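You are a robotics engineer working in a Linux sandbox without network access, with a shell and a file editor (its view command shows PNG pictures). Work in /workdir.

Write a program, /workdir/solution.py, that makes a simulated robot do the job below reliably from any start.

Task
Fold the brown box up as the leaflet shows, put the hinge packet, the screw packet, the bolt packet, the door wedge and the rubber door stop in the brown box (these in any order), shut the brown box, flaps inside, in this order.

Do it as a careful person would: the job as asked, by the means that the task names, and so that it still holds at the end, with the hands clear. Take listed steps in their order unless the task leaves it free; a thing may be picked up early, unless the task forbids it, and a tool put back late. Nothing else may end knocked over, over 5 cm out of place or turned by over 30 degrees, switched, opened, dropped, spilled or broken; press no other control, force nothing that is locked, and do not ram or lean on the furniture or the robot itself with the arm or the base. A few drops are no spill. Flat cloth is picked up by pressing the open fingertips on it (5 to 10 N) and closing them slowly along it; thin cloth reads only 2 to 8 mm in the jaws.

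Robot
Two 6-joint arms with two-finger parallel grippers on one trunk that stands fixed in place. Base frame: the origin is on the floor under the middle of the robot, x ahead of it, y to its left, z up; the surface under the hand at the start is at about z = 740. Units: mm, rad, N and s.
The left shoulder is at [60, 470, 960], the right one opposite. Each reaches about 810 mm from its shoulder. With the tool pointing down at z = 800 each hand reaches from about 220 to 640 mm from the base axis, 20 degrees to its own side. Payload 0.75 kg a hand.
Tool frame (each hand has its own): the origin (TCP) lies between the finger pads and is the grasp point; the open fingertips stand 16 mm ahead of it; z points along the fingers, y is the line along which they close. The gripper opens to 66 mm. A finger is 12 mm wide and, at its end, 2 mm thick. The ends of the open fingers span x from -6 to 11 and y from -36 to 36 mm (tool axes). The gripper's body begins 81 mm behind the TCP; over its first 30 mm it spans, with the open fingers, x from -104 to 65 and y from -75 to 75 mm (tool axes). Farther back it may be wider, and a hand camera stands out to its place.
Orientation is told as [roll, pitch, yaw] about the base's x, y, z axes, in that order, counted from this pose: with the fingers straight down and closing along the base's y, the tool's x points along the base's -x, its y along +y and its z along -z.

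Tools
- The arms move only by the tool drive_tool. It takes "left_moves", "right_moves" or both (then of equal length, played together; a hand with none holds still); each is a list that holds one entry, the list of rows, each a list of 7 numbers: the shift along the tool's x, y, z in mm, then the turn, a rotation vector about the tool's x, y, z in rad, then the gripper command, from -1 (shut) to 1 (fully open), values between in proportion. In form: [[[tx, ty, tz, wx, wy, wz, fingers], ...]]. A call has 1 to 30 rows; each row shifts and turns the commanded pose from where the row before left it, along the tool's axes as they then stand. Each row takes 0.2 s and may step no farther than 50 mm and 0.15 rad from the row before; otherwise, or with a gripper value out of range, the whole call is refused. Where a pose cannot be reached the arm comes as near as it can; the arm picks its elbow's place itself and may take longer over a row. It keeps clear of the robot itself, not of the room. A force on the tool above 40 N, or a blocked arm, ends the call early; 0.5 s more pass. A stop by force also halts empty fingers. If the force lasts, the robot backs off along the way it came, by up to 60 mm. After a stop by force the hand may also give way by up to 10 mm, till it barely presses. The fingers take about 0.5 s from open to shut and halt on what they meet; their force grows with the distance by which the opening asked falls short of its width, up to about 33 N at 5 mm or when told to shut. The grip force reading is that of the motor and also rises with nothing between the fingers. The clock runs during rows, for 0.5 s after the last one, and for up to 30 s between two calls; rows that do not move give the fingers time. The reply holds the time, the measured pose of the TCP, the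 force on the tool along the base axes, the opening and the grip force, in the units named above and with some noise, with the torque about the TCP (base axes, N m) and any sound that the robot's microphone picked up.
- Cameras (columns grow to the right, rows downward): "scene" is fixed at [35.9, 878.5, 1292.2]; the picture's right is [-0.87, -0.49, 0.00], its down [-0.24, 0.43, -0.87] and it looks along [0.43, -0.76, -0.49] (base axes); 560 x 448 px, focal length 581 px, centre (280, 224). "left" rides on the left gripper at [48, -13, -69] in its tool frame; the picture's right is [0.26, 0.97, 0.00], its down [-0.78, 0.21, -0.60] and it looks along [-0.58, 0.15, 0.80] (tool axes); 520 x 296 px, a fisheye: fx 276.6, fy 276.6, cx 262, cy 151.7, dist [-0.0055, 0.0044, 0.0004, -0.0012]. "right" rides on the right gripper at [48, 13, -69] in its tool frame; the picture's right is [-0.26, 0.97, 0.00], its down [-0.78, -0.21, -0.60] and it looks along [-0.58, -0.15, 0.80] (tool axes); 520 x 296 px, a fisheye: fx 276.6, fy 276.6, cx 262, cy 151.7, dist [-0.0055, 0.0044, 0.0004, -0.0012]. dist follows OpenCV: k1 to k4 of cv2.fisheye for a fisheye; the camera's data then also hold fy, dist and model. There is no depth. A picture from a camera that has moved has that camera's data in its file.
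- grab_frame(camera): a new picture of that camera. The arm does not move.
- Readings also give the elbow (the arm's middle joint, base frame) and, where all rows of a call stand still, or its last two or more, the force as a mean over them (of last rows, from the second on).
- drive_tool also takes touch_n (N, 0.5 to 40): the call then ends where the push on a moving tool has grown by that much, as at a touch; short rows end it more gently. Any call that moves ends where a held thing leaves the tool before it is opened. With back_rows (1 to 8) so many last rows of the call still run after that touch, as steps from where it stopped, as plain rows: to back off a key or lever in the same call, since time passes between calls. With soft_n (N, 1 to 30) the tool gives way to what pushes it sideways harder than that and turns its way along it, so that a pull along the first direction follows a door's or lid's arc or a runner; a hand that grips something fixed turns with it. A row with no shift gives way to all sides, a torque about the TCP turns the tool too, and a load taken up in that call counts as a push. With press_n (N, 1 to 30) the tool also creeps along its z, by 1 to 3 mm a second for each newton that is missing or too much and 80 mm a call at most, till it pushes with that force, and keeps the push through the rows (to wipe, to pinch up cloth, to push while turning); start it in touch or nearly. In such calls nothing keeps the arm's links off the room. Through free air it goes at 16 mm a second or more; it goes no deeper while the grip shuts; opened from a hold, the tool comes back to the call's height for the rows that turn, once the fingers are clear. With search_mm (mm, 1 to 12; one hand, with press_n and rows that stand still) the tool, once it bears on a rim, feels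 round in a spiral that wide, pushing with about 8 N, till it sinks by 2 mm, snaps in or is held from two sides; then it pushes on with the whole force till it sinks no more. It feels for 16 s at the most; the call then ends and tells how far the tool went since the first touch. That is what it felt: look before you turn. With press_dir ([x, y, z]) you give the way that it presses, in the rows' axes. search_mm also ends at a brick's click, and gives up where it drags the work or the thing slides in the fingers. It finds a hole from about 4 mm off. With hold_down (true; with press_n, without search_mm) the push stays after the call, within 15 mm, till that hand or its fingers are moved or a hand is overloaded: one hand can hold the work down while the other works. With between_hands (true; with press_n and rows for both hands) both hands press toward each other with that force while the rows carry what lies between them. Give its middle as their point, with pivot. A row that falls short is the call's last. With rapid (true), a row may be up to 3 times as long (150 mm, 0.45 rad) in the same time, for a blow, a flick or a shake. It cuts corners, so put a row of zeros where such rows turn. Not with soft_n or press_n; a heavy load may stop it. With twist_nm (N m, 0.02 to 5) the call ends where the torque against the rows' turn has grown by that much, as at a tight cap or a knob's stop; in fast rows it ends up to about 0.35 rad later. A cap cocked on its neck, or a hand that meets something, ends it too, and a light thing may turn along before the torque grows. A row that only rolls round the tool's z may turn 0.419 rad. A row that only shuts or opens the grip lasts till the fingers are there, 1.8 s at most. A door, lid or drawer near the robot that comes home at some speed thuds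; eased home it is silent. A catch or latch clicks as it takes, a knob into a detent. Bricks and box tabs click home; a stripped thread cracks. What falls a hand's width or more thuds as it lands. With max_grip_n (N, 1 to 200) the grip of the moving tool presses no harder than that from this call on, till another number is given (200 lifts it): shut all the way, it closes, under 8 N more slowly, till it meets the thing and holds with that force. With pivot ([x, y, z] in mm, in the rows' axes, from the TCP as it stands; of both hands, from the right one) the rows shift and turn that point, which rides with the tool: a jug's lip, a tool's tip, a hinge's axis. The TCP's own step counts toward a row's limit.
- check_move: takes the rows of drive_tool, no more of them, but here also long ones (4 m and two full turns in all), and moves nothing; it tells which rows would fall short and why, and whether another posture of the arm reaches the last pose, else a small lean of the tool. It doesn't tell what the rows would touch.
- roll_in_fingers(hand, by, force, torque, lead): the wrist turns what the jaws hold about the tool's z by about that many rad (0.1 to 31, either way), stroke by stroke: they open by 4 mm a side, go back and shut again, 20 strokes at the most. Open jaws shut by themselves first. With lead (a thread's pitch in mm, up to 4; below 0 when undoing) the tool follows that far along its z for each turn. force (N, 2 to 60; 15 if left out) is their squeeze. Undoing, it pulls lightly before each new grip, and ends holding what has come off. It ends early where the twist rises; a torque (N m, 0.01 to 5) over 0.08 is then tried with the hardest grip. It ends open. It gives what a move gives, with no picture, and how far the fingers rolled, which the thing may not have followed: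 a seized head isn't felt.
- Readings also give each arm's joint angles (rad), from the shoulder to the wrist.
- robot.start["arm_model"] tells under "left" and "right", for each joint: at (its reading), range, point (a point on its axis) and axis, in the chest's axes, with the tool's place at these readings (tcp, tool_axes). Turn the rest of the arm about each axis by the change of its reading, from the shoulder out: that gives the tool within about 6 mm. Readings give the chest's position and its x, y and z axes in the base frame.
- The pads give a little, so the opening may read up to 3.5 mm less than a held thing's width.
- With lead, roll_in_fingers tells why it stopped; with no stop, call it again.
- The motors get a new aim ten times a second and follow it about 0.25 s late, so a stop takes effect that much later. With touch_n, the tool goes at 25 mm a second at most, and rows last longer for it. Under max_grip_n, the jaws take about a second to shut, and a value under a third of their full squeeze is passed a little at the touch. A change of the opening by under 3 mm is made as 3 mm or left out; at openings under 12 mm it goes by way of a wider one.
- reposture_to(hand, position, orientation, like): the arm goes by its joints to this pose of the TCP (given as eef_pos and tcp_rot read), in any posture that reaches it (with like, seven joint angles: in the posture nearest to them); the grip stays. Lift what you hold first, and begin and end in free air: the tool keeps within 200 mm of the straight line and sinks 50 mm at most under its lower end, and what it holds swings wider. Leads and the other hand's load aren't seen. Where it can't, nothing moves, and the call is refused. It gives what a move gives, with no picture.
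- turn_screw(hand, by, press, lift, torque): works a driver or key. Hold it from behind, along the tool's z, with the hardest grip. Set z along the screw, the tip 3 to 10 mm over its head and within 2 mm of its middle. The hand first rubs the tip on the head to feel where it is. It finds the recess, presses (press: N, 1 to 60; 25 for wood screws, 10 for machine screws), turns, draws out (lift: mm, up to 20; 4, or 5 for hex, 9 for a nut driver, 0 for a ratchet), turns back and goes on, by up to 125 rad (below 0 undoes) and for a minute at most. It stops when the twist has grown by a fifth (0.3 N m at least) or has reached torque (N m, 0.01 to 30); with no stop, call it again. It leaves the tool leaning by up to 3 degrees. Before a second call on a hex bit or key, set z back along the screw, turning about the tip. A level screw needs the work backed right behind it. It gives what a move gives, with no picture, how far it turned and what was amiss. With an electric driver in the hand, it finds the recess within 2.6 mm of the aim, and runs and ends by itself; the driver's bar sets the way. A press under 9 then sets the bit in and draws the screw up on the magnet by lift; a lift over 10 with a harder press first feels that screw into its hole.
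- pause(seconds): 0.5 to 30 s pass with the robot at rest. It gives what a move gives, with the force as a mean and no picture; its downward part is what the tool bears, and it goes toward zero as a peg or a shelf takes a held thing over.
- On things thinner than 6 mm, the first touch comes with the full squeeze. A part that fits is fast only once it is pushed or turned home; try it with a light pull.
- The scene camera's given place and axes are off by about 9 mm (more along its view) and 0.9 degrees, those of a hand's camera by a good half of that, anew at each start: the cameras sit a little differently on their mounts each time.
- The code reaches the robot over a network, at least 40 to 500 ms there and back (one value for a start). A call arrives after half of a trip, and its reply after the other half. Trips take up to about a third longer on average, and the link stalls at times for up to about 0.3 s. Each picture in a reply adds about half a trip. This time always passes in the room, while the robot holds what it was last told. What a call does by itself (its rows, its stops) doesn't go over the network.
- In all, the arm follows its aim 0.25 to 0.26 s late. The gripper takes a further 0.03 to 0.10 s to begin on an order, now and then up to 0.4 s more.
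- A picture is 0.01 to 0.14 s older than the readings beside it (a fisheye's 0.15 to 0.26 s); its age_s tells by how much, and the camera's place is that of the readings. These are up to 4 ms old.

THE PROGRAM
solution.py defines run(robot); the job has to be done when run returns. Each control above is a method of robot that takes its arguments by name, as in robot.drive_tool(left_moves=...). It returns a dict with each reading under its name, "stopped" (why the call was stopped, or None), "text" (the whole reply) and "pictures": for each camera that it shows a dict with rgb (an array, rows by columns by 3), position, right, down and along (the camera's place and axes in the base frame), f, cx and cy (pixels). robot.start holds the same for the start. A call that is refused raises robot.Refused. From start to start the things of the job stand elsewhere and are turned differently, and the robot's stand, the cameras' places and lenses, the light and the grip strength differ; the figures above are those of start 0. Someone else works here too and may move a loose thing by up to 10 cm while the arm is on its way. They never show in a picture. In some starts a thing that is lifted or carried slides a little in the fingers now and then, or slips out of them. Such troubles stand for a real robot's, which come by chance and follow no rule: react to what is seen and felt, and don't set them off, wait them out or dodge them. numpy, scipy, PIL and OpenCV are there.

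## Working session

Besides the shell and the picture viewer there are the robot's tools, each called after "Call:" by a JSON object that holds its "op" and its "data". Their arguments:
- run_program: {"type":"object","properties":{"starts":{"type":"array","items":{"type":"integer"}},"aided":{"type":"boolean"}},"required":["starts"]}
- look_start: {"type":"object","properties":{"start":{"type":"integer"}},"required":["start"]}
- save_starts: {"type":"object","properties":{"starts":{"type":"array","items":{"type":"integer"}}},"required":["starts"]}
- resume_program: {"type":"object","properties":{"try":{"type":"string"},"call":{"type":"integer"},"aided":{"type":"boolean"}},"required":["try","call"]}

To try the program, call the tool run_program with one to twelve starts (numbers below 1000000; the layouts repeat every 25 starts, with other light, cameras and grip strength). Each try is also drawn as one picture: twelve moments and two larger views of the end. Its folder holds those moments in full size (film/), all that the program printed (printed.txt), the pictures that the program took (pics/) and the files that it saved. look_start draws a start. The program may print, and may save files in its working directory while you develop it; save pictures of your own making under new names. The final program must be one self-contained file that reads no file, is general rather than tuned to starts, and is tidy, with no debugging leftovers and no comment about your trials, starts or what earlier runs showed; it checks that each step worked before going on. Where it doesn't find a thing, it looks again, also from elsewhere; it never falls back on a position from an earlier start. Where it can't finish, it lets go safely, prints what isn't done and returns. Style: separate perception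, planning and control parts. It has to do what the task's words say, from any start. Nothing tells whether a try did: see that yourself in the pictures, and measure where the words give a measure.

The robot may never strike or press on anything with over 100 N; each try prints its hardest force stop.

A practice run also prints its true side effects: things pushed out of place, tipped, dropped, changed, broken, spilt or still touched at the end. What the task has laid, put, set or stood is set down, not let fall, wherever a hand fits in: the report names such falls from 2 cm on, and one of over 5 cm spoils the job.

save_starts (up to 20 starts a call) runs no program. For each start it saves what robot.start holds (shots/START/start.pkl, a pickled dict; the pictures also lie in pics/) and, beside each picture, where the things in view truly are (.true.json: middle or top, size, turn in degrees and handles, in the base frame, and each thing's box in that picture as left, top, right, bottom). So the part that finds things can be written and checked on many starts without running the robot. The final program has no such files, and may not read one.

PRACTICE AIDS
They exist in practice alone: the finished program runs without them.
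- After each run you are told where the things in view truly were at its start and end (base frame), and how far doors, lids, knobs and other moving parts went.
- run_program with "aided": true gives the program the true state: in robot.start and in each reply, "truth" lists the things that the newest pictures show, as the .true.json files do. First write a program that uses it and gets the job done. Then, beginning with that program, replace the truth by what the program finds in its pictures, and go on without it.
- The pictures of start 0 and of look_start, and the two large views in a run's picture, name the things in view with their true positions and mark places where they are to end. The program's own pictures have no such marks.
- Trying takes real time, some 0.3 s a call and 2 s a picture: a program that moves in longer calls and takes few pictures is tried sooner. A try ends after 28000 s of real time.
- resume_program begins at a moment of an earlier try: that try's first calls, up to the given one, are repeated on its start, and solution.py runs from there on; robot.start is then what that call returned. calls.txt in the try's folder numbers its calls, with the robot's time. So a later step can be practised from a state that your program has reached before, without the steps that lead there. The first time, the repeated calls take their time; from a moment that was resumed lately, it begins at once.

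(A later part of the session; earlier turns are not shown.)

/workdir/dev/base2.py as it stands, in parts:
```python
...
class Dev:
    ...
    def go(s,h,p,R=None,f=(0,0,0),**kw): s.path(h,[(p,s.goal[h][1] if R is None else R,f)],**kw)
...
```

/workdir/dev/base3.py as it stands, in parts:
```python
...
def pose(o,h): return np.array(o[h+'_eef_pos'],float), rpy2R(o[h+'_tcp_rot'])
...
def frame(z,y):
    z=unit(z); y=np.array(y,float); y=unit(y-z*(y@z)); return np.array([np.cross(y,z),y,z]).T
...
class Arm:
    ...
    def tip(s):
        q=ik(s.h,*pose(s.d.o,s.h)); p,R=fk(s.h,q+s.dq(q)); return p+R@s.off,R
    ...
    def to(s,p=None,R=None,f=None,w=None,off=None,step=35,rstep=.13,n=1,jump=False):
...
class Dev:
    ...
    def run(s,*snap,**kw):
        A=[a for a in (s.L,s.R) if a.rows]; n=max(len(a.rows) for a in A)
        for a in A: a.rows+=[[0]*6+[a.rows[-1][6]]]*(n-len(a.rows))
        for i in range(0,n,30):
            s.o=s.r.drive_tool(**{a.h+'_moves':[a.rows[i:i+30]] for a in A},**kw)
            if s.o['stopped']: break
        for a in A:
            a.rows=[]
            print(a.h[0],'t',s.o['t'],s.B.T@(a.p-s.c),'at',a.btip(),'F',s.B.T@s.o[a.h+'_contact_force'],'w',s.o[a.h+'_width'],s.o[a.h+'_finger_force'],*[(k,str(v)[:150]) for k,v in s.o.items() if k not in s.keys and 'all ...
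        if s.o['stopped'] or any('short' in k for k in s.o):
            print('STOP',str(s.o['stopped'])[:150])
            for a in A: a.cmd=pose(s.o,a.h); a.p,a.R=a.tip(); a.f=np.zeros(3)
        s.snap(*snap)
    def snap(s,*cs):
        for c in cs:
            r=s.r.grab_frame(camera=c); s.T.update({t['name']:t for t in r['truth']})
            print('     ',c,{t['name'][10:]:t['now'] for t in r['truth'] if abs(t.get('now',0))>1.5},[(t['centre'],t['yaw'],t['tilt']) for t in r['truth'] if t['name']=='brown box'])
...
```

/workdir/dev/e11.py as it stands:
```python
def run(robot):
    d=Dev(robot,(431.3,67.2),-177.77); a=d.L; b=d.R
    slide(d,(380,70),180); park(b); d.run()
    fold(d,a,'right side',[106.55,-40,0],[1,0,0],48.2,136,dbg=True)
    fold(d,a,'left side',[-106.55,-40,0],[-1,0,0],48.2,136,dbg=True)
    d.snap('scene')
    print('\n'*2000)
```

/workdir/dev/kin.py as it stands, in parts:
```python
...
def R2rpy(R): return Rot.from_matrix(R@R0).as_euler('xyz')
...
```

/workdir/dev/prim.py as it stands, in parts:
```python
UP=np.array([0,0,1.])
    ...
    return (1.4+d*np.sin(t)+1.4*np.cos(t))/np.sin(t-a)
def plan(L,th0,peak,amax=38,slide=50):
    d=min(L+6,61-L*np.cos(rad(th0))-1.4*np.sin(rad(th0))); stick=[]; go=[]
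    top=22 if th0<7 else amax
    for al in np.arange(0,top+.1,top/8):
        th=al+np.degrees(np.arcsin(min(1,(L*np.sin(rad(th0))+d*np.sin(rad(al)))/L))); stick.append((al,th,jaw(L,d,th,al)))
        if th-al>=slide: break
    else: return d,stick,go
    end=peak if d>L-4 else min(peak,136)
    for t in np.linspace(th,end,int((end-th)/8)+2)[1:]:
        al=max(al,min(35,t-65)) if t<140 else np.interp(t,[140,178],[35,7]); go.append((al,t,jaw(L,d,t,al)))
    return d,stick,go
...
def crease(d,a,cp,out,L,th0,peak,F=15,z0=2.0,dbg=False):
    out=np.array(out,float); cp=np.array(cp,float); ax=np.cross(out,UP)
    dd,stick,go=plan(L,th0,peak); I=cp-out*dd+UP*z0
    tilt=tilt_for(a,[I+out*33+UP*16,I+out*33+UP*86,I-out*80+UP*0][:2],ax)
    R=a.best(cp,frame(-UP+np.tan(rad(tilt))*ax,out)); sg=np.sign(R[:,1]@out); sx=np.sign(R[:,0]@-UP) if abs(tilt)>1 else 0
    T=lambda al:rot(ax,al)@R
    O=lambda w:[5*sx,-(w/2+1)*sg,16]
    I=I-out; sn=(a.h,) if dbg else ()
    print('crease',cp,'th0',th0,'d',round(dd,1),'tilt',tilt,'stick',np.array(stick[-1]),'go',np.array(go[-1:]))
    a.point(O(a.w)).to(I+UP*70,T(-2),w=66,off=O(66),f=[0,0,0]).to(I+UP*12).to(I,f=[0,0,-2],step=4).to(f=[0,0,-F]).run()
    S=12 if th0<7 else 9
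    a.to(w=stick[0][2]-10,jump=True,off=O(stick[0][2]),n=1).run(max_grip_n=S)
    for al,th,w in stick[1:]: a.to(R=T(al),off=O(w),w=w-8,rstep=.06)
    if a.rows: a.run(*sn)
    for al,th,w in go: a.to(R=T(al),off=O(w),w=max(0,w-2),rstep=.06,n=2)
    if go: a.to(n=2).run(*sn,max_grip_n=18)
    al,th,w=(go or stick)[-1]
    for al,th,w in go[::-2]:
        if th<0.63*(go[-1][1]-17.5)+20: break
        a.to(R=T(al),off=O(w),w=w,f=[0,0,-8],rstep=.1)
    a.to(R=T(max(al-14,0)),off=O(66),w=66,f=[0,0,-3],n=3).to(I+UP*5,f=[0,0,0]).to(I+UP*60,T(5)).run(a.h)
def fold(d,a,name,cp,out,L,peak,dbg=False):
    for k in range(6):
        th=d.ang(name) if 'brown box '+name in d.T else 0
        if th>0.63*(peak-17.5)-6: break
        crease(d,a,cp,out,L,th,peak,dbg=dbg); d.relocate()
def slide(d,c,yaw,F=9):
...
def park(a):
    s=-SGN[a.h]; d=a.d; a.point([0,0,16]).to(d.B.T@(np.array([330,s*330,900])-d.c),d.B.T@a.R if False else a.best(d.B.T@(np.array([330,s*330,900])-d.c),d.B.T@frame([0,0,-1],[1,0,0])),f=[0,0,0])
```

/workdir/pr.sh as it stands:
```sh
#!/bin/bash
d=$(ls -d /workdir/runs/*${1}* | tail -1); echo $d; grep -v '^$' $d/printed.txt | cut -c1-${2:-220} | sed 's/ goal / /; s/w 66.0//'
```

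```bash
cd /workdir; ./pr.sh
```

```text
/workdir/runs/017_start12
l t 5.2 [ -0. -50.   4.] at [ -0.1 -50.    3. ] F [ 1.4  0.1 13.6]  0.1
r t 5.2 [ -0. 170.   4.] at [ -0.9 168.5   8.1] F [ 3.1  3.1 17.7]  0.0
l t 8.9 [  0.  -50.  122.5] at [  0.2 -50.1 119.8] F [-0.1 -0.4 -2.5]  0.0
r t 8.9 [  0.  170.  122.5] at [  0.5 166.9 122.9] F [ 0.2  0.7 -3.3]  0.0
      left {} [([390.0, 71.0, 742.0], -179.0, 0)]
r t 11.3 [ 67.  399.9 160. ] at [ 68.5 397.1 160.3] F [-4.6 -3.4 -0.2]  0.0
crease [106.5 -40.    0. ] th0 0 d 12.8 tilt 0 stick [22.  27.7 59.4] go []
l t 14.3 [ 92.8 -40.    2. ] at [ 92.2 -43.8   1.2] F [ 1.6 -4.9  9.8]  0.1 ('left hand out of reach, approached as far as the arm can', "row 11 (row 11: the arm would meet the robot's body; short by 6.0 mm and 0.0
l t 15.8 [ 92.8 -40.    2. ] at [ 93.6 -43.6   1. ] F [ 3.9 -7.7 12.2] w 60.3 10.8
l t 18.3 [ 92.8 -40.    2. ] at [ 90.7 -40.   -0.2] F [ 4.6 -6.   6.9] w 52.4 0.0
      left {} [([394.0, 66.0, 741.0], -179.0, 0)]
l t 20.5 [ 92.8 -40.   62. ] at [ 86.2 -31.2  75.5] F [-2.3  4.6 -2.7] w 65.5 0.2
      left {} [([397.0, 64.0, 742.0], -179.0, 0)]
crease [106.5 -40.    0. ] th0 0.1 d 12.8 tilt 0 stick [22.  27.8 59.4] go []
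l t 23.5 [ 92.8 -40.    2. ] at [ 91.3 -40.3   1.4] F [ 0.2 -0.6  6.4] w 65.8 0.5
l t 25.0 [ 92.8 -40.    2. ] at [ 94.5 -40.8   1.3] F [ 3.6 -4.2  9. ] w 57.3 7.6
l t 27.5 [ 92.8 -40.    2. ] at [ 92.1 -39.6  -0.4] F [ 5.3 -7.   7.5] w 52.2 0.1
      left {} [([400.0, 62.0, 741.0], -179.0, 0)]
l t 29.8 [ 92.8 -40.   62. ] at [ 87.4 -33.5  75.3] F [-4.1  5.7 -2.6]  0.1
      left {} [([403.0, 61.0, 741.0], -180.0, 0)]
crease [106.5 -40.    0. ] th0 0.1 d 12.8 tilt 0 stick [22.  27.8 59.4] go []
l t 32.8 [ 92.8 -40.    2. ] at [ 91.6 -41.7   1.2] F [-0.5  0.6 11.8]  0.0
l t 33.7 [ 92.8 -40.    2. ] at [ 93.3 -41.8   1. ] F [ 2.9 -2.4 10.7] w 61.2 8.4
l t 36.2 [ 92.8 -40.    2. ] at [ 89.9 -40.   -0.6] F [ 5.7 -7.4  8.7] w 50.8 0.1
      left {} [([405.0, 58.0, 741.0], -180.0, 0)]
l t 38.4 [ 92.8 -40.   62. ] at [ 85.8 -32.7  75.6] F [-3.7  4.4 -2.1]  0.1
      left {} [([408.0, 56.0, 742.0], -180.0, 0)]
crease [106.5 -40.    0. ] th0 0.1 d 12.8 tilt 0 stick [22.  27.8 59.4] go []
l t 41.4 [ 92.8 -40.    2. ] at [ 91.8 -40.4   1.1] F [-2.6  1.7  8.4]  0.4
l t 42.4 [ 92.8 -40.    2. ] at [ 94.2 -41.    1.1] F [ 2.4 -0.1 10.2] w 58.4 9.7
l t 45.1 [ 92.8 -40.    2. ] at [ 92.8 -39.9  -0.7] F [ 6.4 -6.5  7.8] w 51.1 0.1
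      left {} [([412.0, 53.0, 741.0], -180.0, 0)]
l t 47.3 [ 92.8 -40.   62. ] at [ 85.8 -32.4  74.2] F [-3.4  4.6 -3.3]  0.0
      left {} [([415.0, 51.0, 742.0], 180.0, 0)]
crease [106.5 -40.    0. ] th0 1.1 d 12.8 tilt 0 stick [22.  28.8 59.4] go []
l t 50.3 [ 92.8 -40.    2. ] at [ 91.3 -40.5   1.3] F [-0.6  1.2 10.4]  0.0
l t 51.7 [ 92.8 -40.    2. ] at [ 93.  -40.6   1.3] F [ 2.2 -0.3 11.9] w 59.3 10.5
l t 54.2 [ 92.8 -40.    2. ] at [ 91.5 -39.7  -0.7] F [ 6.9 -7.2  7.7] w 51.5 0.1
      left {} [([418.0, 50.0, 741.0], 180.0, 0)]
l t 56.4 [ 92.8 -40.   62. ] at [ 87.1 -32.9  74. ] F [-3.5  6.4 -2.3] w 65.8 0.0
      left {} [([423.0, 48.0, 741.0], 180.0, 0)]
crease [106.5 -40.    0. ] th0 1.5 d 12.8 tilt 0 stick [22.  29.2 59.3] go []
l t 59.3 [ 92.8 -40.    2. ] at [ 91.4 -38.8   1.1] F [0.2 0.8 8.2]  0.3
l t 60.8 [ 92.8 -40.    2. ] at [ 93.5 -39.1   1.1] F [ 2.2  0.  12.4] w 59.8 10.8
l t 63.3 [ 92.8 -40.    2. ] at [ 92.3 -38.5  -0.4] F [ 6.2 -7.6 10.2] w 51.8 0.1
      left {'right side': 6.2} [([425.0, 46.0, 741.0], 180.0, 0)]
l t 65.5 [ 92.8 -40.   62. ] at [ 86.5 -32.   75.5] F [-3.5  5.9 -2.5] w 65.8 0.0
      left {'right side': 6.2} [([429.0, 45.0, 741.0], 180.0, 0)]
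crease [-106.5  -40.     0. ] th0 0.2 d 12.8 tilt 32 stick [22.  27.9 59.4] go []
l t 69.9 [-92.8 -40.    2. ] at [-97.  -38.2   2.3] F [ 0.4 -0.8 13.4] w 65.8 0.1
l t 70.9 [-92.8 -40.    2. ] at [-95.9 -38.    2.2] F [-6.6  2.6 10.6] w 54.1 7.4
l t 73.5 [-92.8 -40.    2. ] at [-92.9 -37.9   1.3] F [-8.6  4.3  6.7] w 50.4 0.1
      left {} [([428.0, 45.0, 741.0], 179.0, 0)]
l t 75.7 [-92.8 -40.   62. ] at [-97.6 -32.3  74.2] F [-0.8  0.2 -3.7]  0.1
      left {} [([426.0, 43.0, 741.0], 180.0, 0)]
crease [-106.5  -40.     0. ] th0 0.7 d 12.8 tilt 32 stick [22.  28.4 59.4] go []
l t 78.7 [-92.8 -40.    2. ] at [-96.  -34.9   2.1] F [-6.7  5.2 11.2]  0.0
l t 79.6 [-92.8 -40.    2. ] at [-94.2 -35.2   2.4] F [-3.2  2.   9.4] w 55.4 1.9
l t 82.1 [-92.8 -40.    2. ] at [-91.7 -35.5   1.8] F [-6.9  3.4  6.3] w 51.1 0.0
      left {} [([424.0, 43.0, 741.0], -180.0, 0)]
l t 84.3 [-92.8 -40.   62. ] at [-95.9 -34.   74.1] F [ 0.2 -0.4 -3.7]  0.0
      left {} [([423.0, 41.0, 742.0], -180.0, 0)]
crease [-106.5  -40.     0. ] th0 0.9 d 12.8 tilt 28 stick [22.  28.6 59.4] go []
l t 87.5 [-92.8 -40.    2. ] at [-93.4 -36.7   2.3] F [ 3.  -2.8 15.7] w 65.3 0.0
l t 88.3 [-92.8 -40.    2. ] at [-95.  -36.3   2. ] F [-9.   5.4  9.8] w 57.0 3.6
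l t 91.0 [-92.8 -40.    2. ] at [-90.7 -37.8   1.3] F [-8.8  5.8  7. ] w 52.0 0.1
      left {} [([421.0, 42.0, 741.0], -179.0, 0)]
l t 93.1 [-92.8 -40.   62. ] at [-97.8 -30.   73.8] F [-0.1  0.7 -3.3]  0.1
      left {} [([420.0, 41.0, 742.0], -179.0, 0)]
crease [-106.5  -40.     0. ] th0 1.1 d 12.8 tilt 28 stick [22.  28.8 59.4] go []
l t 96.3 [-92.8 -40.    2. ] at [-94.1 -35.8   2.3] F [ 3.1 -1.9 15.3] w 65.1 0.1
l t 97.7 [-92.8 -40.    2. ] at [-95.6 -35.5   2. ] F [-8.4  5.1 10.5] w 55.2 10.5
l t 100.2 [-92.8 -40.    2. ] at [-90.4 -38.5   1.3] F [-8.5  4.3  6.2] w 51.5 0.1
      left {'left side': 1.9} [([417.0, 44.0, 741.0], -178.0, 0)]
l t 102.4 [-92.8 -40.   62. ] at [-96.9 -32.9  73.6] F [-0.3 -0.3 -3.1]  0.0
      left {'left side': 1.9} [([414.0, 42.0, 741.0], -178.0, 0)]
crease [-106.5  -40.     0. ] th0 1.9 d 12.8 tilt 20 stick [22.  29.6 59.3] go []
l t 105.7 [-92.8 -40.    2. ] at [-92.5 -34.9   1.5] F [-4.8  2.2 15.2] w 65.3 0.0
l t 106.8 [-92.8 -40.    2. ] at [-93.8 -35.3   1.8] F [-5.8  3.1  8.3] w 58.2 8.8
l t 109.3 [-92.8 -40.    2. ] at [-89.9 -37.8   1.1] F [-7.9  5.9  7.2] w 51.8 0.0
      left {} [([411.0, 44.0, 741.0], -177.0, 0)]
l t 111.7 [-92.8 -40.   62. ] at [-95.9 -30.   75.7] F [-0.2 -0.1 -2.6] w 65.8 0.0
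      left {} [([407.0, 43.0, 741.0], -177.0, 0)]
crease [-106.5  -40.     0. ] th0 1.5 d 12.8 tilt 16 stick [22.  29.2 59.3] go []
l t 114.8 [-92.8 -40.    2. ] at [-93.5 -35.7   1.8] F [-0.9  1.7 14.4] w 64.9 0.1
l t 116.2 [-92.8 -40.    2. ] at [-95.6 -35.7   1.6] F [-2.2  0.9  9.3] w 55.4 9.5
l t 118.8 [-92.8 -40.    2. ] at [-90.1 -39.6   0.9] F [-7.1  6.5  6.2] w 51.5 0.1
      left {'left side': 1.8} [([403.0, 45.0, 741.0], -176.0, 0)]
l t 121.0 [-92.8 -40.   62. ] at [-98.3 -34.9  75.1] F [-0.5  0.  -2.7] w 65.8 0.0
      left {'left side': 1.8} [([400.0, 44.0, 741.0], -175.0, 0)]
      scene {'left side': 1.8} [([400.0, 44.0, 741.0], -175.0, 0)]
```

```bash
cd /workdir; grep -n "out of reach" -r runs/017_start12/ | cut -c1-900 | head; cat > dev/e12.py <<'E'
def run(robot):
    d=Dev(robot,(0,0),0); a=d.L
    def rows_to(cmd,p,R):
        pc,Rc=cmd; return [*map(float,Rc.T@(p-pc)),*map(float,Rot.from_matrix(Rc.T@R).as_rotvec()),1.]
    for nm,R in (('y=+x',frame([0,0,-1],[1,0,0])),('y=-x',frame([0,0,-1],[-1,0,0])),('y=+y',frame([0,0,-1],[0,1,0]))):
        for y in (0,110,220,330):
            p0=np.array([330,y,900.]); P=[np.array([x,y,742.]) for x in range(330,190,-5)]
            rows=[rows_to(a.cmd,p0,R)]; c=(p0,R)
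            for p in P: rows.append(rows_to(c,p,R)); c=(p,R)
            r=robot.check_move(left_moves=[rows]); v=str(r.get('left hand would fall short'))
            print(nm,y,v[:230])
    a.to([330,110,120],frame([0,0,-1],[1,0,0])).run()
    print(a.cmd[0],d.o['left_eef_pos'],R2rpy(a.cmd[1])*1000,d.o['left_tcp_rot'])
    r=robot.reposture_to(hand='left',position=[350,150,880],orientation=[0,0,1.2]); print(r['text'])
    r=robot.drive_tool(left_moves=[[[0,0,0,0,0,0,1]]*3]); print(r['t'],r['left_eef_pos'],r['left_tcp_rot'])
    r=robot.reposture_to(hand='left',position=[300,110,860],orientation=[0,0,1.57]); print(r['t'],r['left_eef_pos'],r['left_tcp_rot'])
    r=robot.reposture_to(hand='left',position=[300,110,860],orientation=[0,0,1.57]); print(r['t'],r['left_eef_pos'],r['left_tcp_rot'])
    r=robot.drive_tool(left_moves=[[[0,-40,0,0,0,0,1]]*1+[[0,0,30,0,0,0,1]]*3]); print(r['t'],r['left_eef_pos'],r['left_tcp_rot'])
    r=robot.drive_tool(left_moves=[[[0,20,0,0,0,0,1]]*7+[[0,0,-30,0,0,0,1]]*3]); print(r['text'])
    print('\n'*2000)
E
cat dev/kin.py dev/base3.py dev/prim.py dev/e12.py > solution.py
```

```text
runs/017_start12/printed.txt:8:l t 14.3 [ 92.8 -40.    2. ] at [ 92.2 -43.8   1.2] F [ 1.6 -4.9  9.8] w 66.0 0.1 ('left hand out of reach, approached as far as the arm can', "row 11 (row 11: the arm would meet the robot's body; short by 6.0 mm and 0.017 rad)")
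```

Call:
{"op": "run_program", "data": {"starts": [12], "aided": true}}

```text
start 12: the program ran to its end; ended at 15 s after 19 calls; force stops 0; side effects: none; picture: runs/018_start12/film.png
truly, at the start (base frame, mm): brown box middle [431.0, 67.0, 741.0], turned -178.0 degrees; hinge packet middle [657.0, 339.0, 749.0], turned -101.0 degrees; brown box inside top [431.0, 65.0, 743.0], turned -178.0 degrees; screw packet middle [329.0, 320.0, 750.0], turned 136.0 degrees; bolt packet middle [414.0, 432.0, 749.0], turned 146.0 degrees; door wedge middle [525.0, -393.0, 750.0], turned -71.0 degrees; rubber door stop middle [370.0, -334.0, 750.0], turned -156.0 degrees; brown box right back ear middle [305.0, -43.0, 741.0], turned to 0.0 degrees (shut 90.0, open 0.0); brown box right lid wing middle [319.0, -147.0, 741.0], turned to 0.0 degrees (shut 90.0, open 0.0); brown box back wall middle [436.0, -38.0, 741.0], turned to -0.0 degrees (shut 90.0, open 0.0); brown box wall top middle [426.0, 200.0, 741.0], turned to -0.0 degrees (shut 90.0, open 0.0); brown box front wall middle [427.0, 173.0, 741.0], turned to -0.0 degrees (shut 90.0, open 0.0); brown box inner wall middle [425.0, 227.0, 741.0], turned to -0.0 degrees (shut 90.0, open 0.0); brown box lid middle [439.0, -139.0, 741.0], turned to 0.0 degrees (shut 90.0, open 0.0); brown box right front ear middle [297.0, 169.0, 741.0], turned to -0.0 degrees (shut 90.0, open 0.0); brown box right side middle [301.0, 62.0, 741.0], turned to 0.0 degrees (shut 90.0, open 0.0)
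truly, at the end (base frame, mm): brown box middle [406.0, 71.0, 742.0], turned -174.0 degrees; hinge packet middle [657.0, 339.0, 749.0], turned -101.0 degrees; brown box inside top [406.0, 70.0, 743.0], turned -174.0 degrees; screw packet middle [329.0, 320.0, 750.0], turned 136.0 degrees; bolt packet middle [414.0, 432.0, 749.0], turned 146.0 degrees; door wedge middle [525.0, -393.0, 750.0], turned -71.0 degrees; rubber door stop middle [370.0, -334.0, 750.0], turned -156.0 degrees; brown box right front ear middle [265.0, 164.0, 742.0], turned to 0.1 degrees (shut 90.0, open 0.0); brown box right side middle [276.0, 57.0, 741.0], turned to -0.0 degrees (shut 90.0, open 0.0); brown box front wall middle [395.0, 177.0, 742.0], turned to 0.1 degrees (shut 90.0, open 0.0); brown box wall top middle [392.0, 204.0, 742.0], turned to -0.0 degrees (shut 90.0, open 0.0); brown box right back ear middle [288.0, -47.0, 742.0], turned to 0.0 degrees (shut 90.0, open 0.0); brown box inner wall middle [389.0, 230.0, 742.0], turned to -0.0 degrees (shut 90.0, open 0.0); brown box back wall middle [418.0, -34.0, 742.0], turned to -0.0 degrees (shut 90.0, open 0.0); brown box right lid wing middle [309.0, -150.0, 742.0], turned to 0.0 degrees (shut 90.0, open 0.0); brown box lid middle [429.0, -134.0, 741.0], turned to 0.0 degrees (shut 90.0, open 0.0)
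truly, parts that move: brown box right back ear turns from 90 (shut) to 0 (open) degrees: 0 at the start, 0 to 0 on the way, 0 at the end; brown box right lid wing turns from 90 (shut) to 0 (open) degrees: 0 at the start, 0 to 0 on the way, 0 at the end; brown box back wall turns from 90 (shut) to 0 (open) degrees: -0 at the start, -0 to -0 on the way, -0 at the end; brown box wall top turns from 90 (shut) to 0 (open) degrees: -0 at the start, -0 to -0 on the way, -0 at the end; brown box front wall turns from 90 (shut) to 0 (open) degrees: -0 at the start, -0 to 0.1 on the way, 0.1 at the end; brown box inner wall turns from 90 (shut) to 0 (open) degrees: -0 at the start, -0 to -0 on the way, -0 at the end; brown box lid turns from 90 (shut) to 0 (open) degrees: 0 at the start, 0 to 0 on the way, 0 at the end; brown box right front ear turns from 90 (shut) to 0 (open) degrees: -0 at the start, -0 to 0.1 on the way, 0.1 at the end
 robot's body; short by 17.0 mm and 0.0 rad)
right_eef_pos: [345.4, -67.8, 988.2]
right_tcp_rot: [-0.016, 0.014, 0.005]
right_contact_force: [0.7, 0.9, 1.1]
right_moment: [-0.07, -0.02, -0.02]
right_width: 66.0
right_finger_force: 0.0
right_joint angles: [0.953, 0.506, 0.0, 1.084, 0.002, 1.573, 0.948]
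right_elbow: [174.0, -308.9, 1194.0]
left joints allow a turn about the tool's z of: [0.0, 0.0]
chest position: [-0.0, -0.1, 960.0]
chest axes: [[1.0, 0.0, 0.0], [0.0, 1.0, 0.0], [0.0, 0.0, 1.0]]
```

```bash
cd /workdir; ./pr.sh "" 700
```

```text
/workdir/runs/018_start12
y=+x 0 row 1, 2, 3, 4, 5, 6, 7, 8, 9, 10, 11, 12, 13, 14, 15, 16, 17, 18, 19, 20, 21, 22, 23, 24, 25, 26, 27, 28, 29 (row 1: the arm would meet the other arm; short by 63.0 mm and 0.436 rad; no clear posture reaches the last pose from he
y=+x 110 row 19, 20, 21, 22, 23, 24, 25, 26, 27, 28, 29 (row 19: the arm would meet the robot's body; short by 5.0 mm and 0.0 rad; no clear posture reaches the last pose from here)
y=+x 220 row 19, 20, 21, 22, 23, 24, 25, 26, 27, 28, 29 (row 19: the arm would meet the robot's body; short by 5.0 mm and 0.0 rad; no clear posture reaches the last pose from here)
y=+x 330 row 19, 20, 21, 22, 23, 24, 25, 26, 27, 28, 29 (row 19: the arm would meet the robot's body; short by 5.0 mm and 0.0 rad; no clear posture reaches the last pose from here)
y=-x 0 row 1, 2, 3, 4, 5, 6, 7, 8, 9, 10, 11, 12, 13, 14, 15, 16, 17, 18, 19, 20, 21, 22, 23, 24, 25, 26, 27, 28, 29 (row 1: the arm would meet the other arm; short by 62.0 mm and 0.436 rad; no clear posture reaches the last pose from he
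y=-x 110 row 19, 20, 21, 22, 23, 24, 25, 26, 27, 28, 29 (row 19: the arm would meet the robot's body; short by 5.0 mm and 0.0 rad; no clear posture reaches the last pose from here)
y=-x 220 row 19, 20, 21, 22, 23, 24, 25, 26, 27, 28, 29 (row 19: the arm would meet the robot's body; short by 5.0 mm and 0.0 rad; no clear posture reaches the last pose from here)
y=-x 330 row 19, 20, 21, 22, 23, 24, 25, 26, 27, 28, 29 (row 19: the arm would meet the robot's body; short by 5.0 mm and 0.0 rad; no clear posture reaches the last pose from here)
y=+y 0 row 1, 2, 3, 4, 5, 6, 7, 8, 9, 10, 11, 12, 13, 14, 15, 16, 17, 18, 19, 20, 21, 22, 23, 24, 25, 26, 27, 28, 29 (row 1: the arm would meet the other arm; short by 63.0 mm and 0.0 rad; no clear posture reaches the last pose from here
y=+y 110 row 21, 22, 23, 24, 25, 26, 27, 28, 29 (row 21: the arm would meet the robot's body; short by 5.0 mm and 0.0 rad; no clear posture reaches the last pose from here; it does with the tool turned by [0.0, 0.524, 0.0] rad about the ba
y=+y 220 row 21, 22, 23, 24, 25, 26, 27, 28, 29 (row 21: the arm would meet the robot's body; short by 5.0 mm and 0.0 rad; no clear posture reaches the last pose from here; it does with the tool turned by [0.0, 0.524, 0.0] rad about the ba
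y=+y 330 row 21, 22, 23, 24, 25, 26, 27, 28, 29 (row 21: the arm would meet the robot's body; short by 4.0 mm and 0.0 rad; no clear posture reaches the last pose from here; it does with the tool turned by [0.0, 0.524, 0.0] rad about the ba
l t 5.6 [330. 110. 120.] at [331.4 109.9 121.8] F [ 1.1 -1.3  1.9]  0.1
[327.7 106.4 873. ] [331.6, 106.0, 879.1] [   32.9     7.1 -1609.1] [0.042, 0.0, -1.599]
t: 8.4
left_eef_pos: [346.2, 151.5, 867.5]
left_tcp_rot: [0.026, -0.012, 1.188]
left_contact_force: [4.5, -5.0, -0.9]
left_moment: [0.05, 0.09, -0.07]
left_width: 66.0
left_finger_force: 0.0
left_joint angles: [0.838, 0.4, 0.0, 1.679, 0.002, 1.091, 2.026]
left_elbow: [175.1, 342.2, 1213.0]
right_eef_pos: [345.3, -67.7, 988.2]
right_tcp_rot: [-0.015, 0.012, 0.005]
right_contact_force: [0.8, 1.1, 0.2]
right_moment: [-0.08, -0.01, -0.02]
right_width: 66.0
right_finger_force: 0.0
right_joint angles: [0.953, 0.506, 0.0, 1.084, 0.002, 1.573, 0.948]
right_elbow: [174.0, -308.9, 1194.0]
chest position: [-0.0, -0.1, 960.0]
chest axes: [[1.0, 0.0, 0.0], [0.0, 1.0, 0.0], [0.0, 0.0, 1.0]]
9.7 [346.2, 151.7, 867.6] [0.025, -0.012, 1.19]
11.0 [300.1, 112.2, 856.6] [0.007, -0.01, 1.564]
11.9 [299.9, 112.5, 855.6] [0.007, -0.01, 1.567]
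13.3 [339.6, 114.3, 765.9] [0.005, -0.009, 1.573]
t: 15.2
left_eef_pos: [237.9, 117.1, 758.9]
left_tcp_rot: [0.01, -0.027, 1.566]
left_contact_force: [2.3, -4.6, -3.5]
left_moment: [0.08, -0.01, -0.07]
left_width: 66.0
left_finger_force: 0.0
left_joint angles: [1.105, 0.541, 0.0, 1.892, -0.002, 0.737, 2.672]
left_elbow: [152.0, 285.9, 1186.0]
left hand out of reach, approached as far as the arm can: row 6 (row 6: the arm would meet the robot's body; short by 17.0 mm and 0.0 rad)
right_eef_pos: [345.4, -67.8, 988.2]
right_tcp_rot: [-0.016, 0.014, 0.005]
right_contact_force: [0.7, 0.9, 1.1]
right_moment: [-0.07, -0.02, -0.02]
right_width: 66.0
right_finger_force: 0.0
right_joint angles: [0.953, 0.506, 0.0, 1.084, 0.002, 1.573, 0.948]
right_elbow: [174.0, -308.9, 1194.0]
left joints allow a turn about the tool's z of: [0.0, 0.0]
chest position: [-0.0, -0.1, 960.0]
chest axes: [[1.0, 0.0, 0.0], [0.0, 1.0, 0.0], [0.0, 0.0, 1.0]]
```

```bash
cd /workdir; python3 - <<'E'
s=open('dev/base3.py').read()
s=s.replace("""        if s.o['stopped'] or any('short' in k for k in s.o):
            print('STOP',str(s.o['stopped'])[:150])
            for a in A: a.cmd=pose(s.o,a.h); a.p,a.R=a.tip(); a.f=np.zeros(3)""","""        if s.o['stopped'] or any('short' in k or 'reach' in k for k in s.o):
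            print('STOP',str(s.o['stopped'])[:150]); s.snap('left','right','scene'); print('\\n'*2000); raise SystemExit""")
s=s.replace("            if s.o['stopped']: break","            if s.o['stopped'] or any('reach' in k for k in s.o): break")
open('dev/base3.py','w').write(s)
E
sed -i 's/(380,70)/(412,70)/' dev/e11.py; sed -i 's/range(6)/range(5)/' dev/prim.py; cat dev/kin.py dev/base3.py dev/prim.py dev/e11.py > solution.py
```

```text
(no output)
```

Call:
{"op": "run_program", "data": {"starts": [12], "aided": true}}

```text
start 12: the program ran to its end; ended at 56 s after 32 calls; force stops 1, the hardest at 40 N; side effects: kit box right side is still touched; picture: runs/019_start12/film.png
truly, at the start (base frame, mm): brown box middle [431.0, 67.0, 741.0], turned -178.0 degrees; hinge packet middle [657.0, 339.0, 749.0], turned -101.0 degrees; brown box inside top [431.0, 65.0, 743.0], turned -178.0 degrees; screw packet middle [329.0, 320.0, 750.0], turned 136.0 degrees; bolt packet middle [414.0, 432.0, 749.0], turned 146.0 degrees; door wedge middle [525.0, -393.0, 750.0], turned -71.0 degrees; rubber door stop middle [370.0, -334.0, 750.0], turned -156.0 degrees; brown box right back ear middle [305.0, -43.0, 741.0], turned to 0.0 degrees (shut 90.0, open 0.0); brown box right lid wing middle [319.0, -147.0, 741.0], turned to 0.0 degrees (shut 90.0, open 0.0); brown box back wall middle [436.0, -38.0, 741.0], turned to -0.0 degrees (shut 90.0, open 0.0); brown box wall top middle [426.0, 200.0, 741.0], turned to -0.0 degrees (shut 90.0, open 0.0); brown box front wall middle [427.0, 173.0, 741.0], turned to -0.0 degrees (shut 90.0, open 0.0); brown box inner wall middle [425.0, 227.0, 741.0], turned to -0.0 degrees (shut 90.0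, open 0.0); brown box lid middle [439.0, -139.0, 741.0], turned to 0.0 degrees (shut 90.0, open 0.0); brown box right front ear middle [297.0, 169.0, 741.0], turned to -0.0 degrees (shut 90.0, open 0.0); brown box right side middle [301.0, 62.0, 741.0], turned to 0.0 degrees (shut 90.0, open 0.0)
truly, at the end (base frame, mm): brown box middle [426.0, 63.0, 741.0], turned -178.0 degrees; hinge packet middle [657.0, 339.0, 749.0], turned -101.0 degrees; brown box inside top [426.0, 61.0, 743.0], turned -178.0 degrees; screw packet middle [329.0, 320.0, 750.0], turned 136.0 degrees; bolt packet middle [414.0, 432.0, 749.0], turned 146.0 degrees; door wedge middle [525.0, -393.0, 750.0], turned -71.0 degrees; rubber door stop middle [370.0, -334.0, 750.0], turned -156.0 degrees; brown box right side middle [326.0, 60.0, 765.0], turned to 107.4 degrees (shut 90.0, open 0.0); brown box right front ear middle [323.0, 167.0, 765.0], turned to -1.2 degrees (shut 90.0, open 0.0); brown box front wall middle [423.0, 168.0, 742.0], turned to 0.5 degrees (shut 90.0, open 0.0); brown box wall top middle [422.0, 196.0, 742.0], turned to -0.0 degrees (shut 90.0, open 0.0); brown box inner wall middle [421.0, 223.0, 742.0], turned to -0.0 degrees (shut 90.0, open 0.0); brown box right back ear middle [329.0, -45.0, 765.0], turned to -1.2 degrees (shut 90.0, open 0.0); brown box back wall middle [429.0, -43.0, 742.0], turned to 0.2 degrees (shut 90.0, open 0.0); brown box left side middle [556.0, 66.0, 742.0], turned to 0.2 degrees (shut 90.0, open 0.0); brown box lid flap middle [434.0, -240.0, 742.0], turned to 0.3 degrees (shut 90.0, open 0.0)
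truly, parts that move: brown box right back ear turns from 90 (shut) to 0 (open) degrees: 0 at the start, -1.2 to 0 on the way, -1.2 at the end; brown box right lid wing turns from 90 (shut) to 0 (open) degrees: 0 at the start, 0 to 0.3 on the way, 0.3 at the end; brown box back wall turns from 90 (shut) to 0 (open) degrees: -0 at the start, -0 to 0.2 on the way, 0.2 at the end; brown box wall top turns from 90 (shut) to 0 (open) degrees: -0 at the start, -0 to -0 on the way, -0 at the end; brown box front wall turns from 90 (shut) to 0 (open) degrees: -0 at the start, -0 to 0.5 on the way, 0.5 at the end; brown box inner wall turns from 90 (shut) to 0 (open) degrees: -0 at the start, -0 to -0 on the way, -0 at the end; brown box lid turns from 90 (shut) to 0 (open) degrees: 0 at the start, 0 to 0 on the way, 0 at the end; brown box right front ear turns from 90 (shut) to 0 (open) degrees: -0 at the start, -1.2 to 0.1 on the way, -1.2 at the end
 'the force on the tool passed its limit at 40 N (the readings are from after the stop); the commanded pose is now the measured one')
STOP stopped in row 4 (left hand): the force on the tool passed its limit at 40 N (the readings are from after the stop); the commanded pose is now the mea
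      left {'right side': 107.5} [([426.0, 63.0, 741.0], -178.0, 0)]
      right {'right side': 107.5} [([426.0, 63.0, 741.0], -178.0, 0)]
      scene {'right side': 107.4} [([426.0, 63.0, 741.0], -178.0, 0)]
```

```bash
cd /workdir; ./pr.sh
```

```text
/workdir/runs/019_start12
l t 5.2 [ -0. -50.   4.] at [ -0.1 -50.    3. ] F [ 1.4  0.1 13.6]  0.1
r t 5.2 [ -0. 170.   4.] at [ -0.9 168.5   8.1] F [ 3.1  3.1 17.7]  0.0
l t 8.1 [  0.  -50.  122.5] at [  2.2 -51.4 120.1] F [-0.3 -0.5 -2.4]  0.0
r t 8.1 [  0.  170.  122.5] at [  2.3 168.2 118.8] F [ 0.2  0.8 -3.3]  0.0
      left {} [([416.0, 70.0, 742.0], -179.0, 0)]
r t 10.6 [ 93.  398.4 160. ] at [ 94.3 394.3 160.8] F [-4.6 -3.5 -0.3]  0.0
crease [106.5 -40.    0. ] th0 0 d 12.8 tilt 0 stick [22.  27.7 59.4] go []
l t 14.0 [ 92.8 -40.    2. ] at [ 94.3 -42.5   1. ] F [ 2.8 -4.6 25.1] w 65.8 0.1
l t 15.4 [ 92.8 -40.    2. ] at [ 93.5 -42.7   1.1] F [ 3.7 -6.  26.8] w 59.1 10.1
l t 18.1 [ 92.8 -40.    2. ] at [ 92.8 -44.    0.3] F [ 6.3 -8.7 24.4] w 57.0 11.1
      left {'right side': 31.1} [([416.0, 70.0, 741.0], -179.0, 0)]
l t 20.4 [ 92.8 -40.   62. ] at [ 91.2 -40.5  60.5] F [-4.4  3.  -3.4]  0.1
      left {'right side': 10.2} [([417.0, 69.0, 741.0], -179.0, 0)]
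crease [106.5 -40.    0. ] th0 10.2 d 13.3 tilt 0 stick [38.  58.3 55.3] go []
l t 23.4 [ 92.2 -40.    2. ] at [ 93.2 -42.4   0.9] F [ 1.3 -1.2 25.3] w 65.8 0.1
l t 25.0 [ 92.2 -40.    2. ] at [ 92.7 -42.6   1.1] F [ 1.9 -4.4 21.4] w 59.6 6.9
l t 28.9 [ 92.2 -40.    2. ] at [ 91.6 -44.4  -0.3] F [  9.5 -12.2  29. ] w 52.7 7.1
      left {'right side': 61.9} [([418.0, 69.0, 741.0], -178.0, 0)]
l t 31.3 [ 92.2 -40.   62. ] at [ 91.2 -39.5  61.3] F [-3.9  5.9 -2.6]  0.0
      left {'right side': 28.4} [([420.0, 67.0, 741.0], -178.0, 0)]
crease [106.5 -40.    0. ] th0 28.4 d 17.9 tilt 0 stick [38.  82.8 48.5] go []
l t 34.3 [ 87.6 -40.    2. ] at [ 85.8 -42.6   1. ] F [ 0.2 -1.6 22.3]  0.1
l t 35.4 [ 87.6 -40.    2. ] at [ 85.6 -43.    1.1] F [ 0.5 -0.7 22.4] w 60.3 8.3
l t 39.4 [ 87.6 -40.    2. ] at [ 82.3 -45.2  -2.3] F [ 5.  -7.3 23.2] w 39.3 0.0
      left {'right side': 95.8} [([420.0, 67.0, 741.0], -178.0, 0)]
l t 41.7 [ 87.6 -40.   62. ] at [ 88.8 -38.6  60.3] F [-3.8  5.7 -2.2] w 65.8 0.0
      left {'right side': 47.1} [([421.0, 65.0, 741.0], -178.0, 0)]
crease [106.5 -40.    0. ] th0 47.1 d 27.2 tilt 0 stick [ 4.8 55.9 58.3] go [[ 35.  136.   19.6]]
l t 44.7 [ 78.4 -40.    2. ] at [ 79.5 -40.    1.3] F [ 2.6 -2.2 24.4] w 65.8 0.2
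l t 46.1 [ 78.4 -40.    2. ] at [ 76.9 -40.3   0.9] F [ 1.8 -2.3 24.3] w 55.4 1.9
l t 47.2 [ 78.4 -40.    2. ] at [ 76.  -40.6   0.7] F [ 3.  -4.7 22.7] w 51.3 0.2
      left {'right side': 59.9} [([421.0, 65.0, 741.0], -178.0, 0)]
l t 53.9 [ 78.4 -40.    2. ] at [ 79.3 -42.4   0. ] F [  8.2 -10.   27.4] w 18.2 2.0
      left {'right side': 134.9} [([421.0, 65.0, 741.0], -178.0, 0)]
l t 55.6 [ 78.4 -40.   62. ] at [ 62.9 -39.6  -7.7] F [-3.8  3.5  3.8] w 37.0 0.0 ('stopped in row 4 (left hand)', 'the force on the tool passed its limit at 40 N (the readings are from after the stop); the commanded pos
STOP stopped in row 4 (left hand): the force on the tool passed its limit at 40 N (the readings are from after the stop); the commanded pose is now the mea
      left {'right side': 107.5} [([426.0, 63.0, 741.0], -178.0, 0)]
      right {'right side': 107.5} [([426.0, 63.0, 741.0], -178.0, 0)]
      scene {'right side': 107.4} [([426.0, 63.0, 741.0], -178.0, 0)]
```

```bash
cd /workdir; python3 - <<'E'
s=open('dev/prim.py').read()
s=s.replace("amax=38,slide=50","amax=38,slide=42").replace("top=22 if","top=24 if").replace("F=15,z0","F=13,z0")
s=s.replace("end=peak if d>L-4 else min(peak,136)","end=peak if d>L-4 else min(peak,132)")
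s=s.replace("al=max(al,min(35,t-65)) if t<140 else np.interp(t,[140,178],[35,7])","al=max(al,min(38,t-65)) if t<140 else np.interp(t,[140,178],[38,7])")
a=s.index("    al,th,w=(go or stick)[-1]"); b=s.index("def fold(")
s=s[:a]+"""    al,th,w=(go or stick)[-1]
    if go:
        a.to(f=[0,0,-6])
        for al,th,w in go[::-1]:
            if th<135: break
            a.to(R=T(al),off=O(w),w=w,rstep=.08)
        a.to(R=T(4),off=O(w),w=w,rstep=.08).to(off=O(66),w=66,f=[0,0,-3],n=5)
    else: a.to(f=[0,0,-6]).to(R=T(max(al-14,0)),off=O(66),w=66,f=[0,0,-2],n=3)
    a.to(I+UP*5,f=[0,0,0]).to(I+UP*60,T(5)).run(a.h)
"""+s[b:]
open('dev/prim.py','w').write(s)
E
cat > dev/e11.py <<'E'
def run(robot):
    d=Dev(robot,(431.3,67.2),-177.77); a=d.L; b=d.R
    slide(d,(412,70),180); park(b); d.run()
    fold(d,a,'right side',[106.55,-40,0],[1,0,0],48.2,132,dbg=True)
    fold(d,a,'left side',[-106.55,-40,0],[-1,0,0],48.2,132,dbg=True)
    park(a); d.run('scene','right')
    fold(d,b,'right lid wing',[102,220,0],[1,0,0],40.3,172,dbg=True)
    fold(d,b,'left lid wing',[-102,220,0],[-1,0,0],40.3,172,dbg=True)
    fold(d,b,'lid flap',[0,282.7,0],[0,1,0],39.3,172,dbg=True)
    park(b); d.run('scene')
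    print('\n'*2000)
E
cat dev/kin.py dev/base3.py dev/prim.py dev/e11.py > solution.py
```

```text
(no output)
```

Call:
{"op": "run_program", "data": {"starts": [12], "aided": true}}

```text
start 12: the program ran to its end; ended at 75 s after 38 calls; force stops 0; side effects: kit box is still touched; picture: runs/020_start12/film.png
truly, at the start (base frame, mm): brown box middle [431.0, 67.0, 741.0], turned -178.0 degrees; hinge packet middle [657.0, 339.0, 749.0], turned -101.0 degrees; brown box inside top [431.0, 65.0, 743.0], turned -178.0 degrees; screw packet middle [329.0, 320.0, 750.0], turned 136.0 degrees; bolt packet middle [414.0, 432.0, 749.0], turned 146.0 degrees; door wedge middle [525.0, -393.0, 750.0], turned -71.0 degrees; rubber door stop middle [370.0, -334.0, 750.0], turned -156.0 degrees; brown box right back ear middle [305.0, -43.0, 741.0], turned to 0.0 degrees (shut 90.0, open 0.0); brown box right lid wing middle [319.0, -147.0, 741.0], turned to 0.0 degrees (shut 90.0, open 0.0); brown box back wall middle [436.0, -38.0, 741.0], turned to -0.0 degrees (shut 90.0, open 0.0); brown box wall top middle [426.0, 200.0, 741.0], turned to -0.0 degrees (shut 90.0, open 0.0); brown box front wall middle [427.0, 173.0, 741.0], turned to -0.0 degrees (shut 90.0, open 0.0); brown box inner wall middle [425.0, 227.0, 741.0], turned to -0.0 degrees (shut 90.0, open 0.0); brown box lid middle [439.0, -139.0, 741.0], turned to 0.0 degrees (shut 90.0, open 0.0); brown box right front ear middle [297.0, 169.0, 741.0], turned to -0.0 degrees (shut 90.0, open 0.0); brown box right side middle [301.0, 62.0, 741.0], turned to 0.0 degrees (shut 90.0, open 0.0)
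truly, at the end (base frame, mm): brown box middle [427.0, 63.0, 741.0], turned -178.0 degrees; hinge packet middle [657.0, 339.0, 749.0], turned -101.0 degrees; brown box inside top [427.0, 61.0, 743.0], turned -178.0 degrees; screw packet middle [329.0, 320.0, 750.0], turned 136.0 degrees; bolt packet middle [414.0, 432.0, 749.0], turned 146.0 degrees; door wedge middle [525.0, -393.0, 750.0], turned -71.0 degrees; rubber door stop middle [370.0, -334.0, 750.0], turned -156.0 degrees; brown box left side middle [555.0, 68.0, 751.0], turned to 23.7 degrees (shut 90.0, open 0.0); brown box left front ear middle [551.0, 175.0, 751.0], turned to 0.1 degrees (shut 90.0, open 0.0); brown box front wall middle [423.0, 168.0, 742.0], turned to 0.0 degrees (shut 90.0, open 0.0); brown box wall top middle [422.0, 196.0, 742.0], turned to 0.0 degrees (shut 90.0, open 0.0); brown box left back ear middle [559.0, -38.0, 751.0], turned to 0.3 degrees (shut 90.0, open 0.0); brown box inner wall middle [421.0, 223.0, 742.0], turned to 0.0 degrees (shut 90.0, open 0.0); brown box back wall middle [431.0, -43.0, 741.0], turned to 0.0 degrees (shut 90.0, open 0.0); box leaflet middle [723.0, -10.0, 873.0], turned -84.0 degrees; brown box lid flap middle [438.0, -239.0, 742.0], turned to 0.3 degrees (shut 90.0, open 0.0)
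truly, parts that move: brown box right back ear turns from 90 (shut) to 0 (open) degrees: 0 at the start, 0 to 0.2 on the way, 0.2 at the end; brown box right lid wing turns from 90 (shut) to 0 (open) degrees: 0 at the start, 0 to 0.2 on the way, 0.2 at the end; brown box back wall turns from 90 (shut) to 0 (open) degrees: -0 at the start, -0 to 0.1 on the way, 0 at the end; brown box wall top turns from 90 (shut) to 0 (open) degrees: -0 at the start, -0 to -0 on the way, 0 at the end; brown box front wall turns from 90 (shut) to 0 (open) degrees: -0 at the start, -0 to 0.2 on the way, 0 at the end; brown box inner wall turns from 90 (shut) to 0 (open) degrees: -0 at the start, -0 to -0 on the way, 0 at the end; brown box lid turns from 90 (shut) to 0 (open) degrees: 0 at the start, 0 to 0 on the way, 0 at the end; brown box right front ear turns from 90 (shut) to 0 (open) degrees: -0 at the start, -0 to 0.1 on the way, 0.1 at the end
e': 53.6} [([429.0, 63.0, 741.0], -178.0, 0)]
l t 73.9 [-92.3 -40.   62. ] at [-90.3 -43.8   0.6] F [-2.5 -0.4  6.2] w 52.4 0.0 ('left hand out of reach, approached as far as the arm can', "row 3 (row 3: the arm can't take that pose from this posture; short by 15.0 mm and 0.052 rad)")
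STOP None
      left {'left side': 23.7} [([427.0, 63.0, 741.0], -178.0, 0)]
      right {'left side': 23.7} [([427.0, 63.0, 741.0], -178.0, 0)]
      scene {'left side': 23.7} [([427.0, 63.0, 741.0], -178.0, 0)]
```

```bash
cd /workdir; ./pr.sh "" 170 | awk '/^[lr] t/{c++; last=$0; next} {if(last!=""){print substr(last,1,100)}; last=""; print}' | sed "s/'//g"
```

```text
/workdir/runs/020_start12
r t 8.2 [  0.  170.  122.5] at [  2.1 168.5 118.9] F [ 0.2  0.9 -3.3]  0.0
      left {} [([416.0, 69.0, 742.0], -179.0, 0)]
r t 10.8 [ 93.  397.4 160. ] at [ 94.8 393.1 160.9] F [-3.9 -2.8 -0.3]  0.0
crease [106.5 -40.    0. ] th0 0 d 12.8 tilt 0 stick [24.  30.2 59.2] go []
l t 18.0 [ 92.8 -40.    2. ] at [ 93.  -45.2   0.2] F [ 6.9 -9.1 23.8] w 57.3 10.1
      left {right side: 33.6} [([416.0, 69.0, 741.0], -179.0, 0)]
l t 20.6 [ 92.8 -40.   62. ] at [ 88.9 -41.7  62.1] F [-4.   5.6 -3. ]  0.0
      left {right side: 11.9} [([420.0, 67.0, 742.0], -178.0, 0)]
crease [106.5 -40.    0. ] th0 11.9 d 13.5 tilt 0 stick [38.  60.3 54.9] go []
l t 28.9 [ 92. -40.   2.] at [ 90.4 -44.1  -0.1] F [  8.9 -12.9  26.5] w 52.9 7.4
      left {right side: 66.0} [([420.0, 67.0, 741.0], -178.0, 0)]
l t 31.7 [ 92. -40.  62.] at [ 91.4 -38.   60.7] F [-3.8  4.6 -3.1]  0.2
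      left {right side: 31.5} [([423.0, 64.0, 741.0], -178.0, 0)]
crease [106.5 -40.    0. ] th0 31.5 d 19.2 tilt 0 stick [23.8 66.8 53.2] go [[ 38.  132.   14.7]]
l t 38.6 [ 86.4 -40.    2. ] at [ 82.5 -44.   -0.6] F [ 4.4 -6.6 20.5] w 47.4 5.6
      left {right side: 73.5} [([423.0, 64.0, 741.0], -178.0, 0)]
l t 48.2 [ 86.4 -40.    2. ] at [ 87.6 -44.   -0.2] F [ 9.6 -9.6 26.4] w 12.9 0.0
      left {right side: 128.7} [([424.0, 64.0, 741.0], -178.0, 0)]
l t 52.8 [ 86.4 -40.   62. ] at [ 83.8 -39.7  58.9] F [ 0.9  0.4 -3.9]  0.0
      left {right side: 74.7} [([431.0, 63.0, 742.0], -179.0, 0)]
crease [-106.5  -40.     0. ] th0 0.1 d 12.8 tilt 24 stick [24.  30.3 59.2] go []
l t 61.3 [-92.8 -40.    2. ] at [-96.  -43.5   1.3] F [-8.   4.4 12.3] w 53.1 7.2
      left {left side: 29.6} [([434.0, 64.0, 741.0], -179.0, 0)]
l t 63.9 [-92.8 -40.   62. ] at [-91.5 -40.5  55.1] F [-0.6  0.1 -3.5] w 65.5 0.0
      left {left side: 9.8} [([431.0, 62.0, 741.0], -179.0, 0)]
crease [-106.5  -40.     0. ] th0 9.8 d 13.3 tilt 24 stick [38.  57.9 55.4] go []
l t 72.3 [-92.3 -40.    2. ] at [-95.6 -43.    2.6] F [-5.5  4.3 11.8] w 49.0 4.1
      left {left side: 53.6} [([429.0, 63.0, 741.0], -178.0, 0)]
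l t 73.9 [-92.3 -40.   62. ] at [-90.3 -43.8   0.6] F [-2.5 -0.4  6.2] w 52.4 0.0 (left hand out of
STOP None
      left {left side: 23.7} [([427.0, 63.0, 741.0], -178.0, 0)]
      right {left side: 23.7} [([427.0, 63.0, 741.0], -178.0, 0)]
      scene {left side: 23.7} [([427.0, 63.0, 741.0], -178.0, 0)]
```

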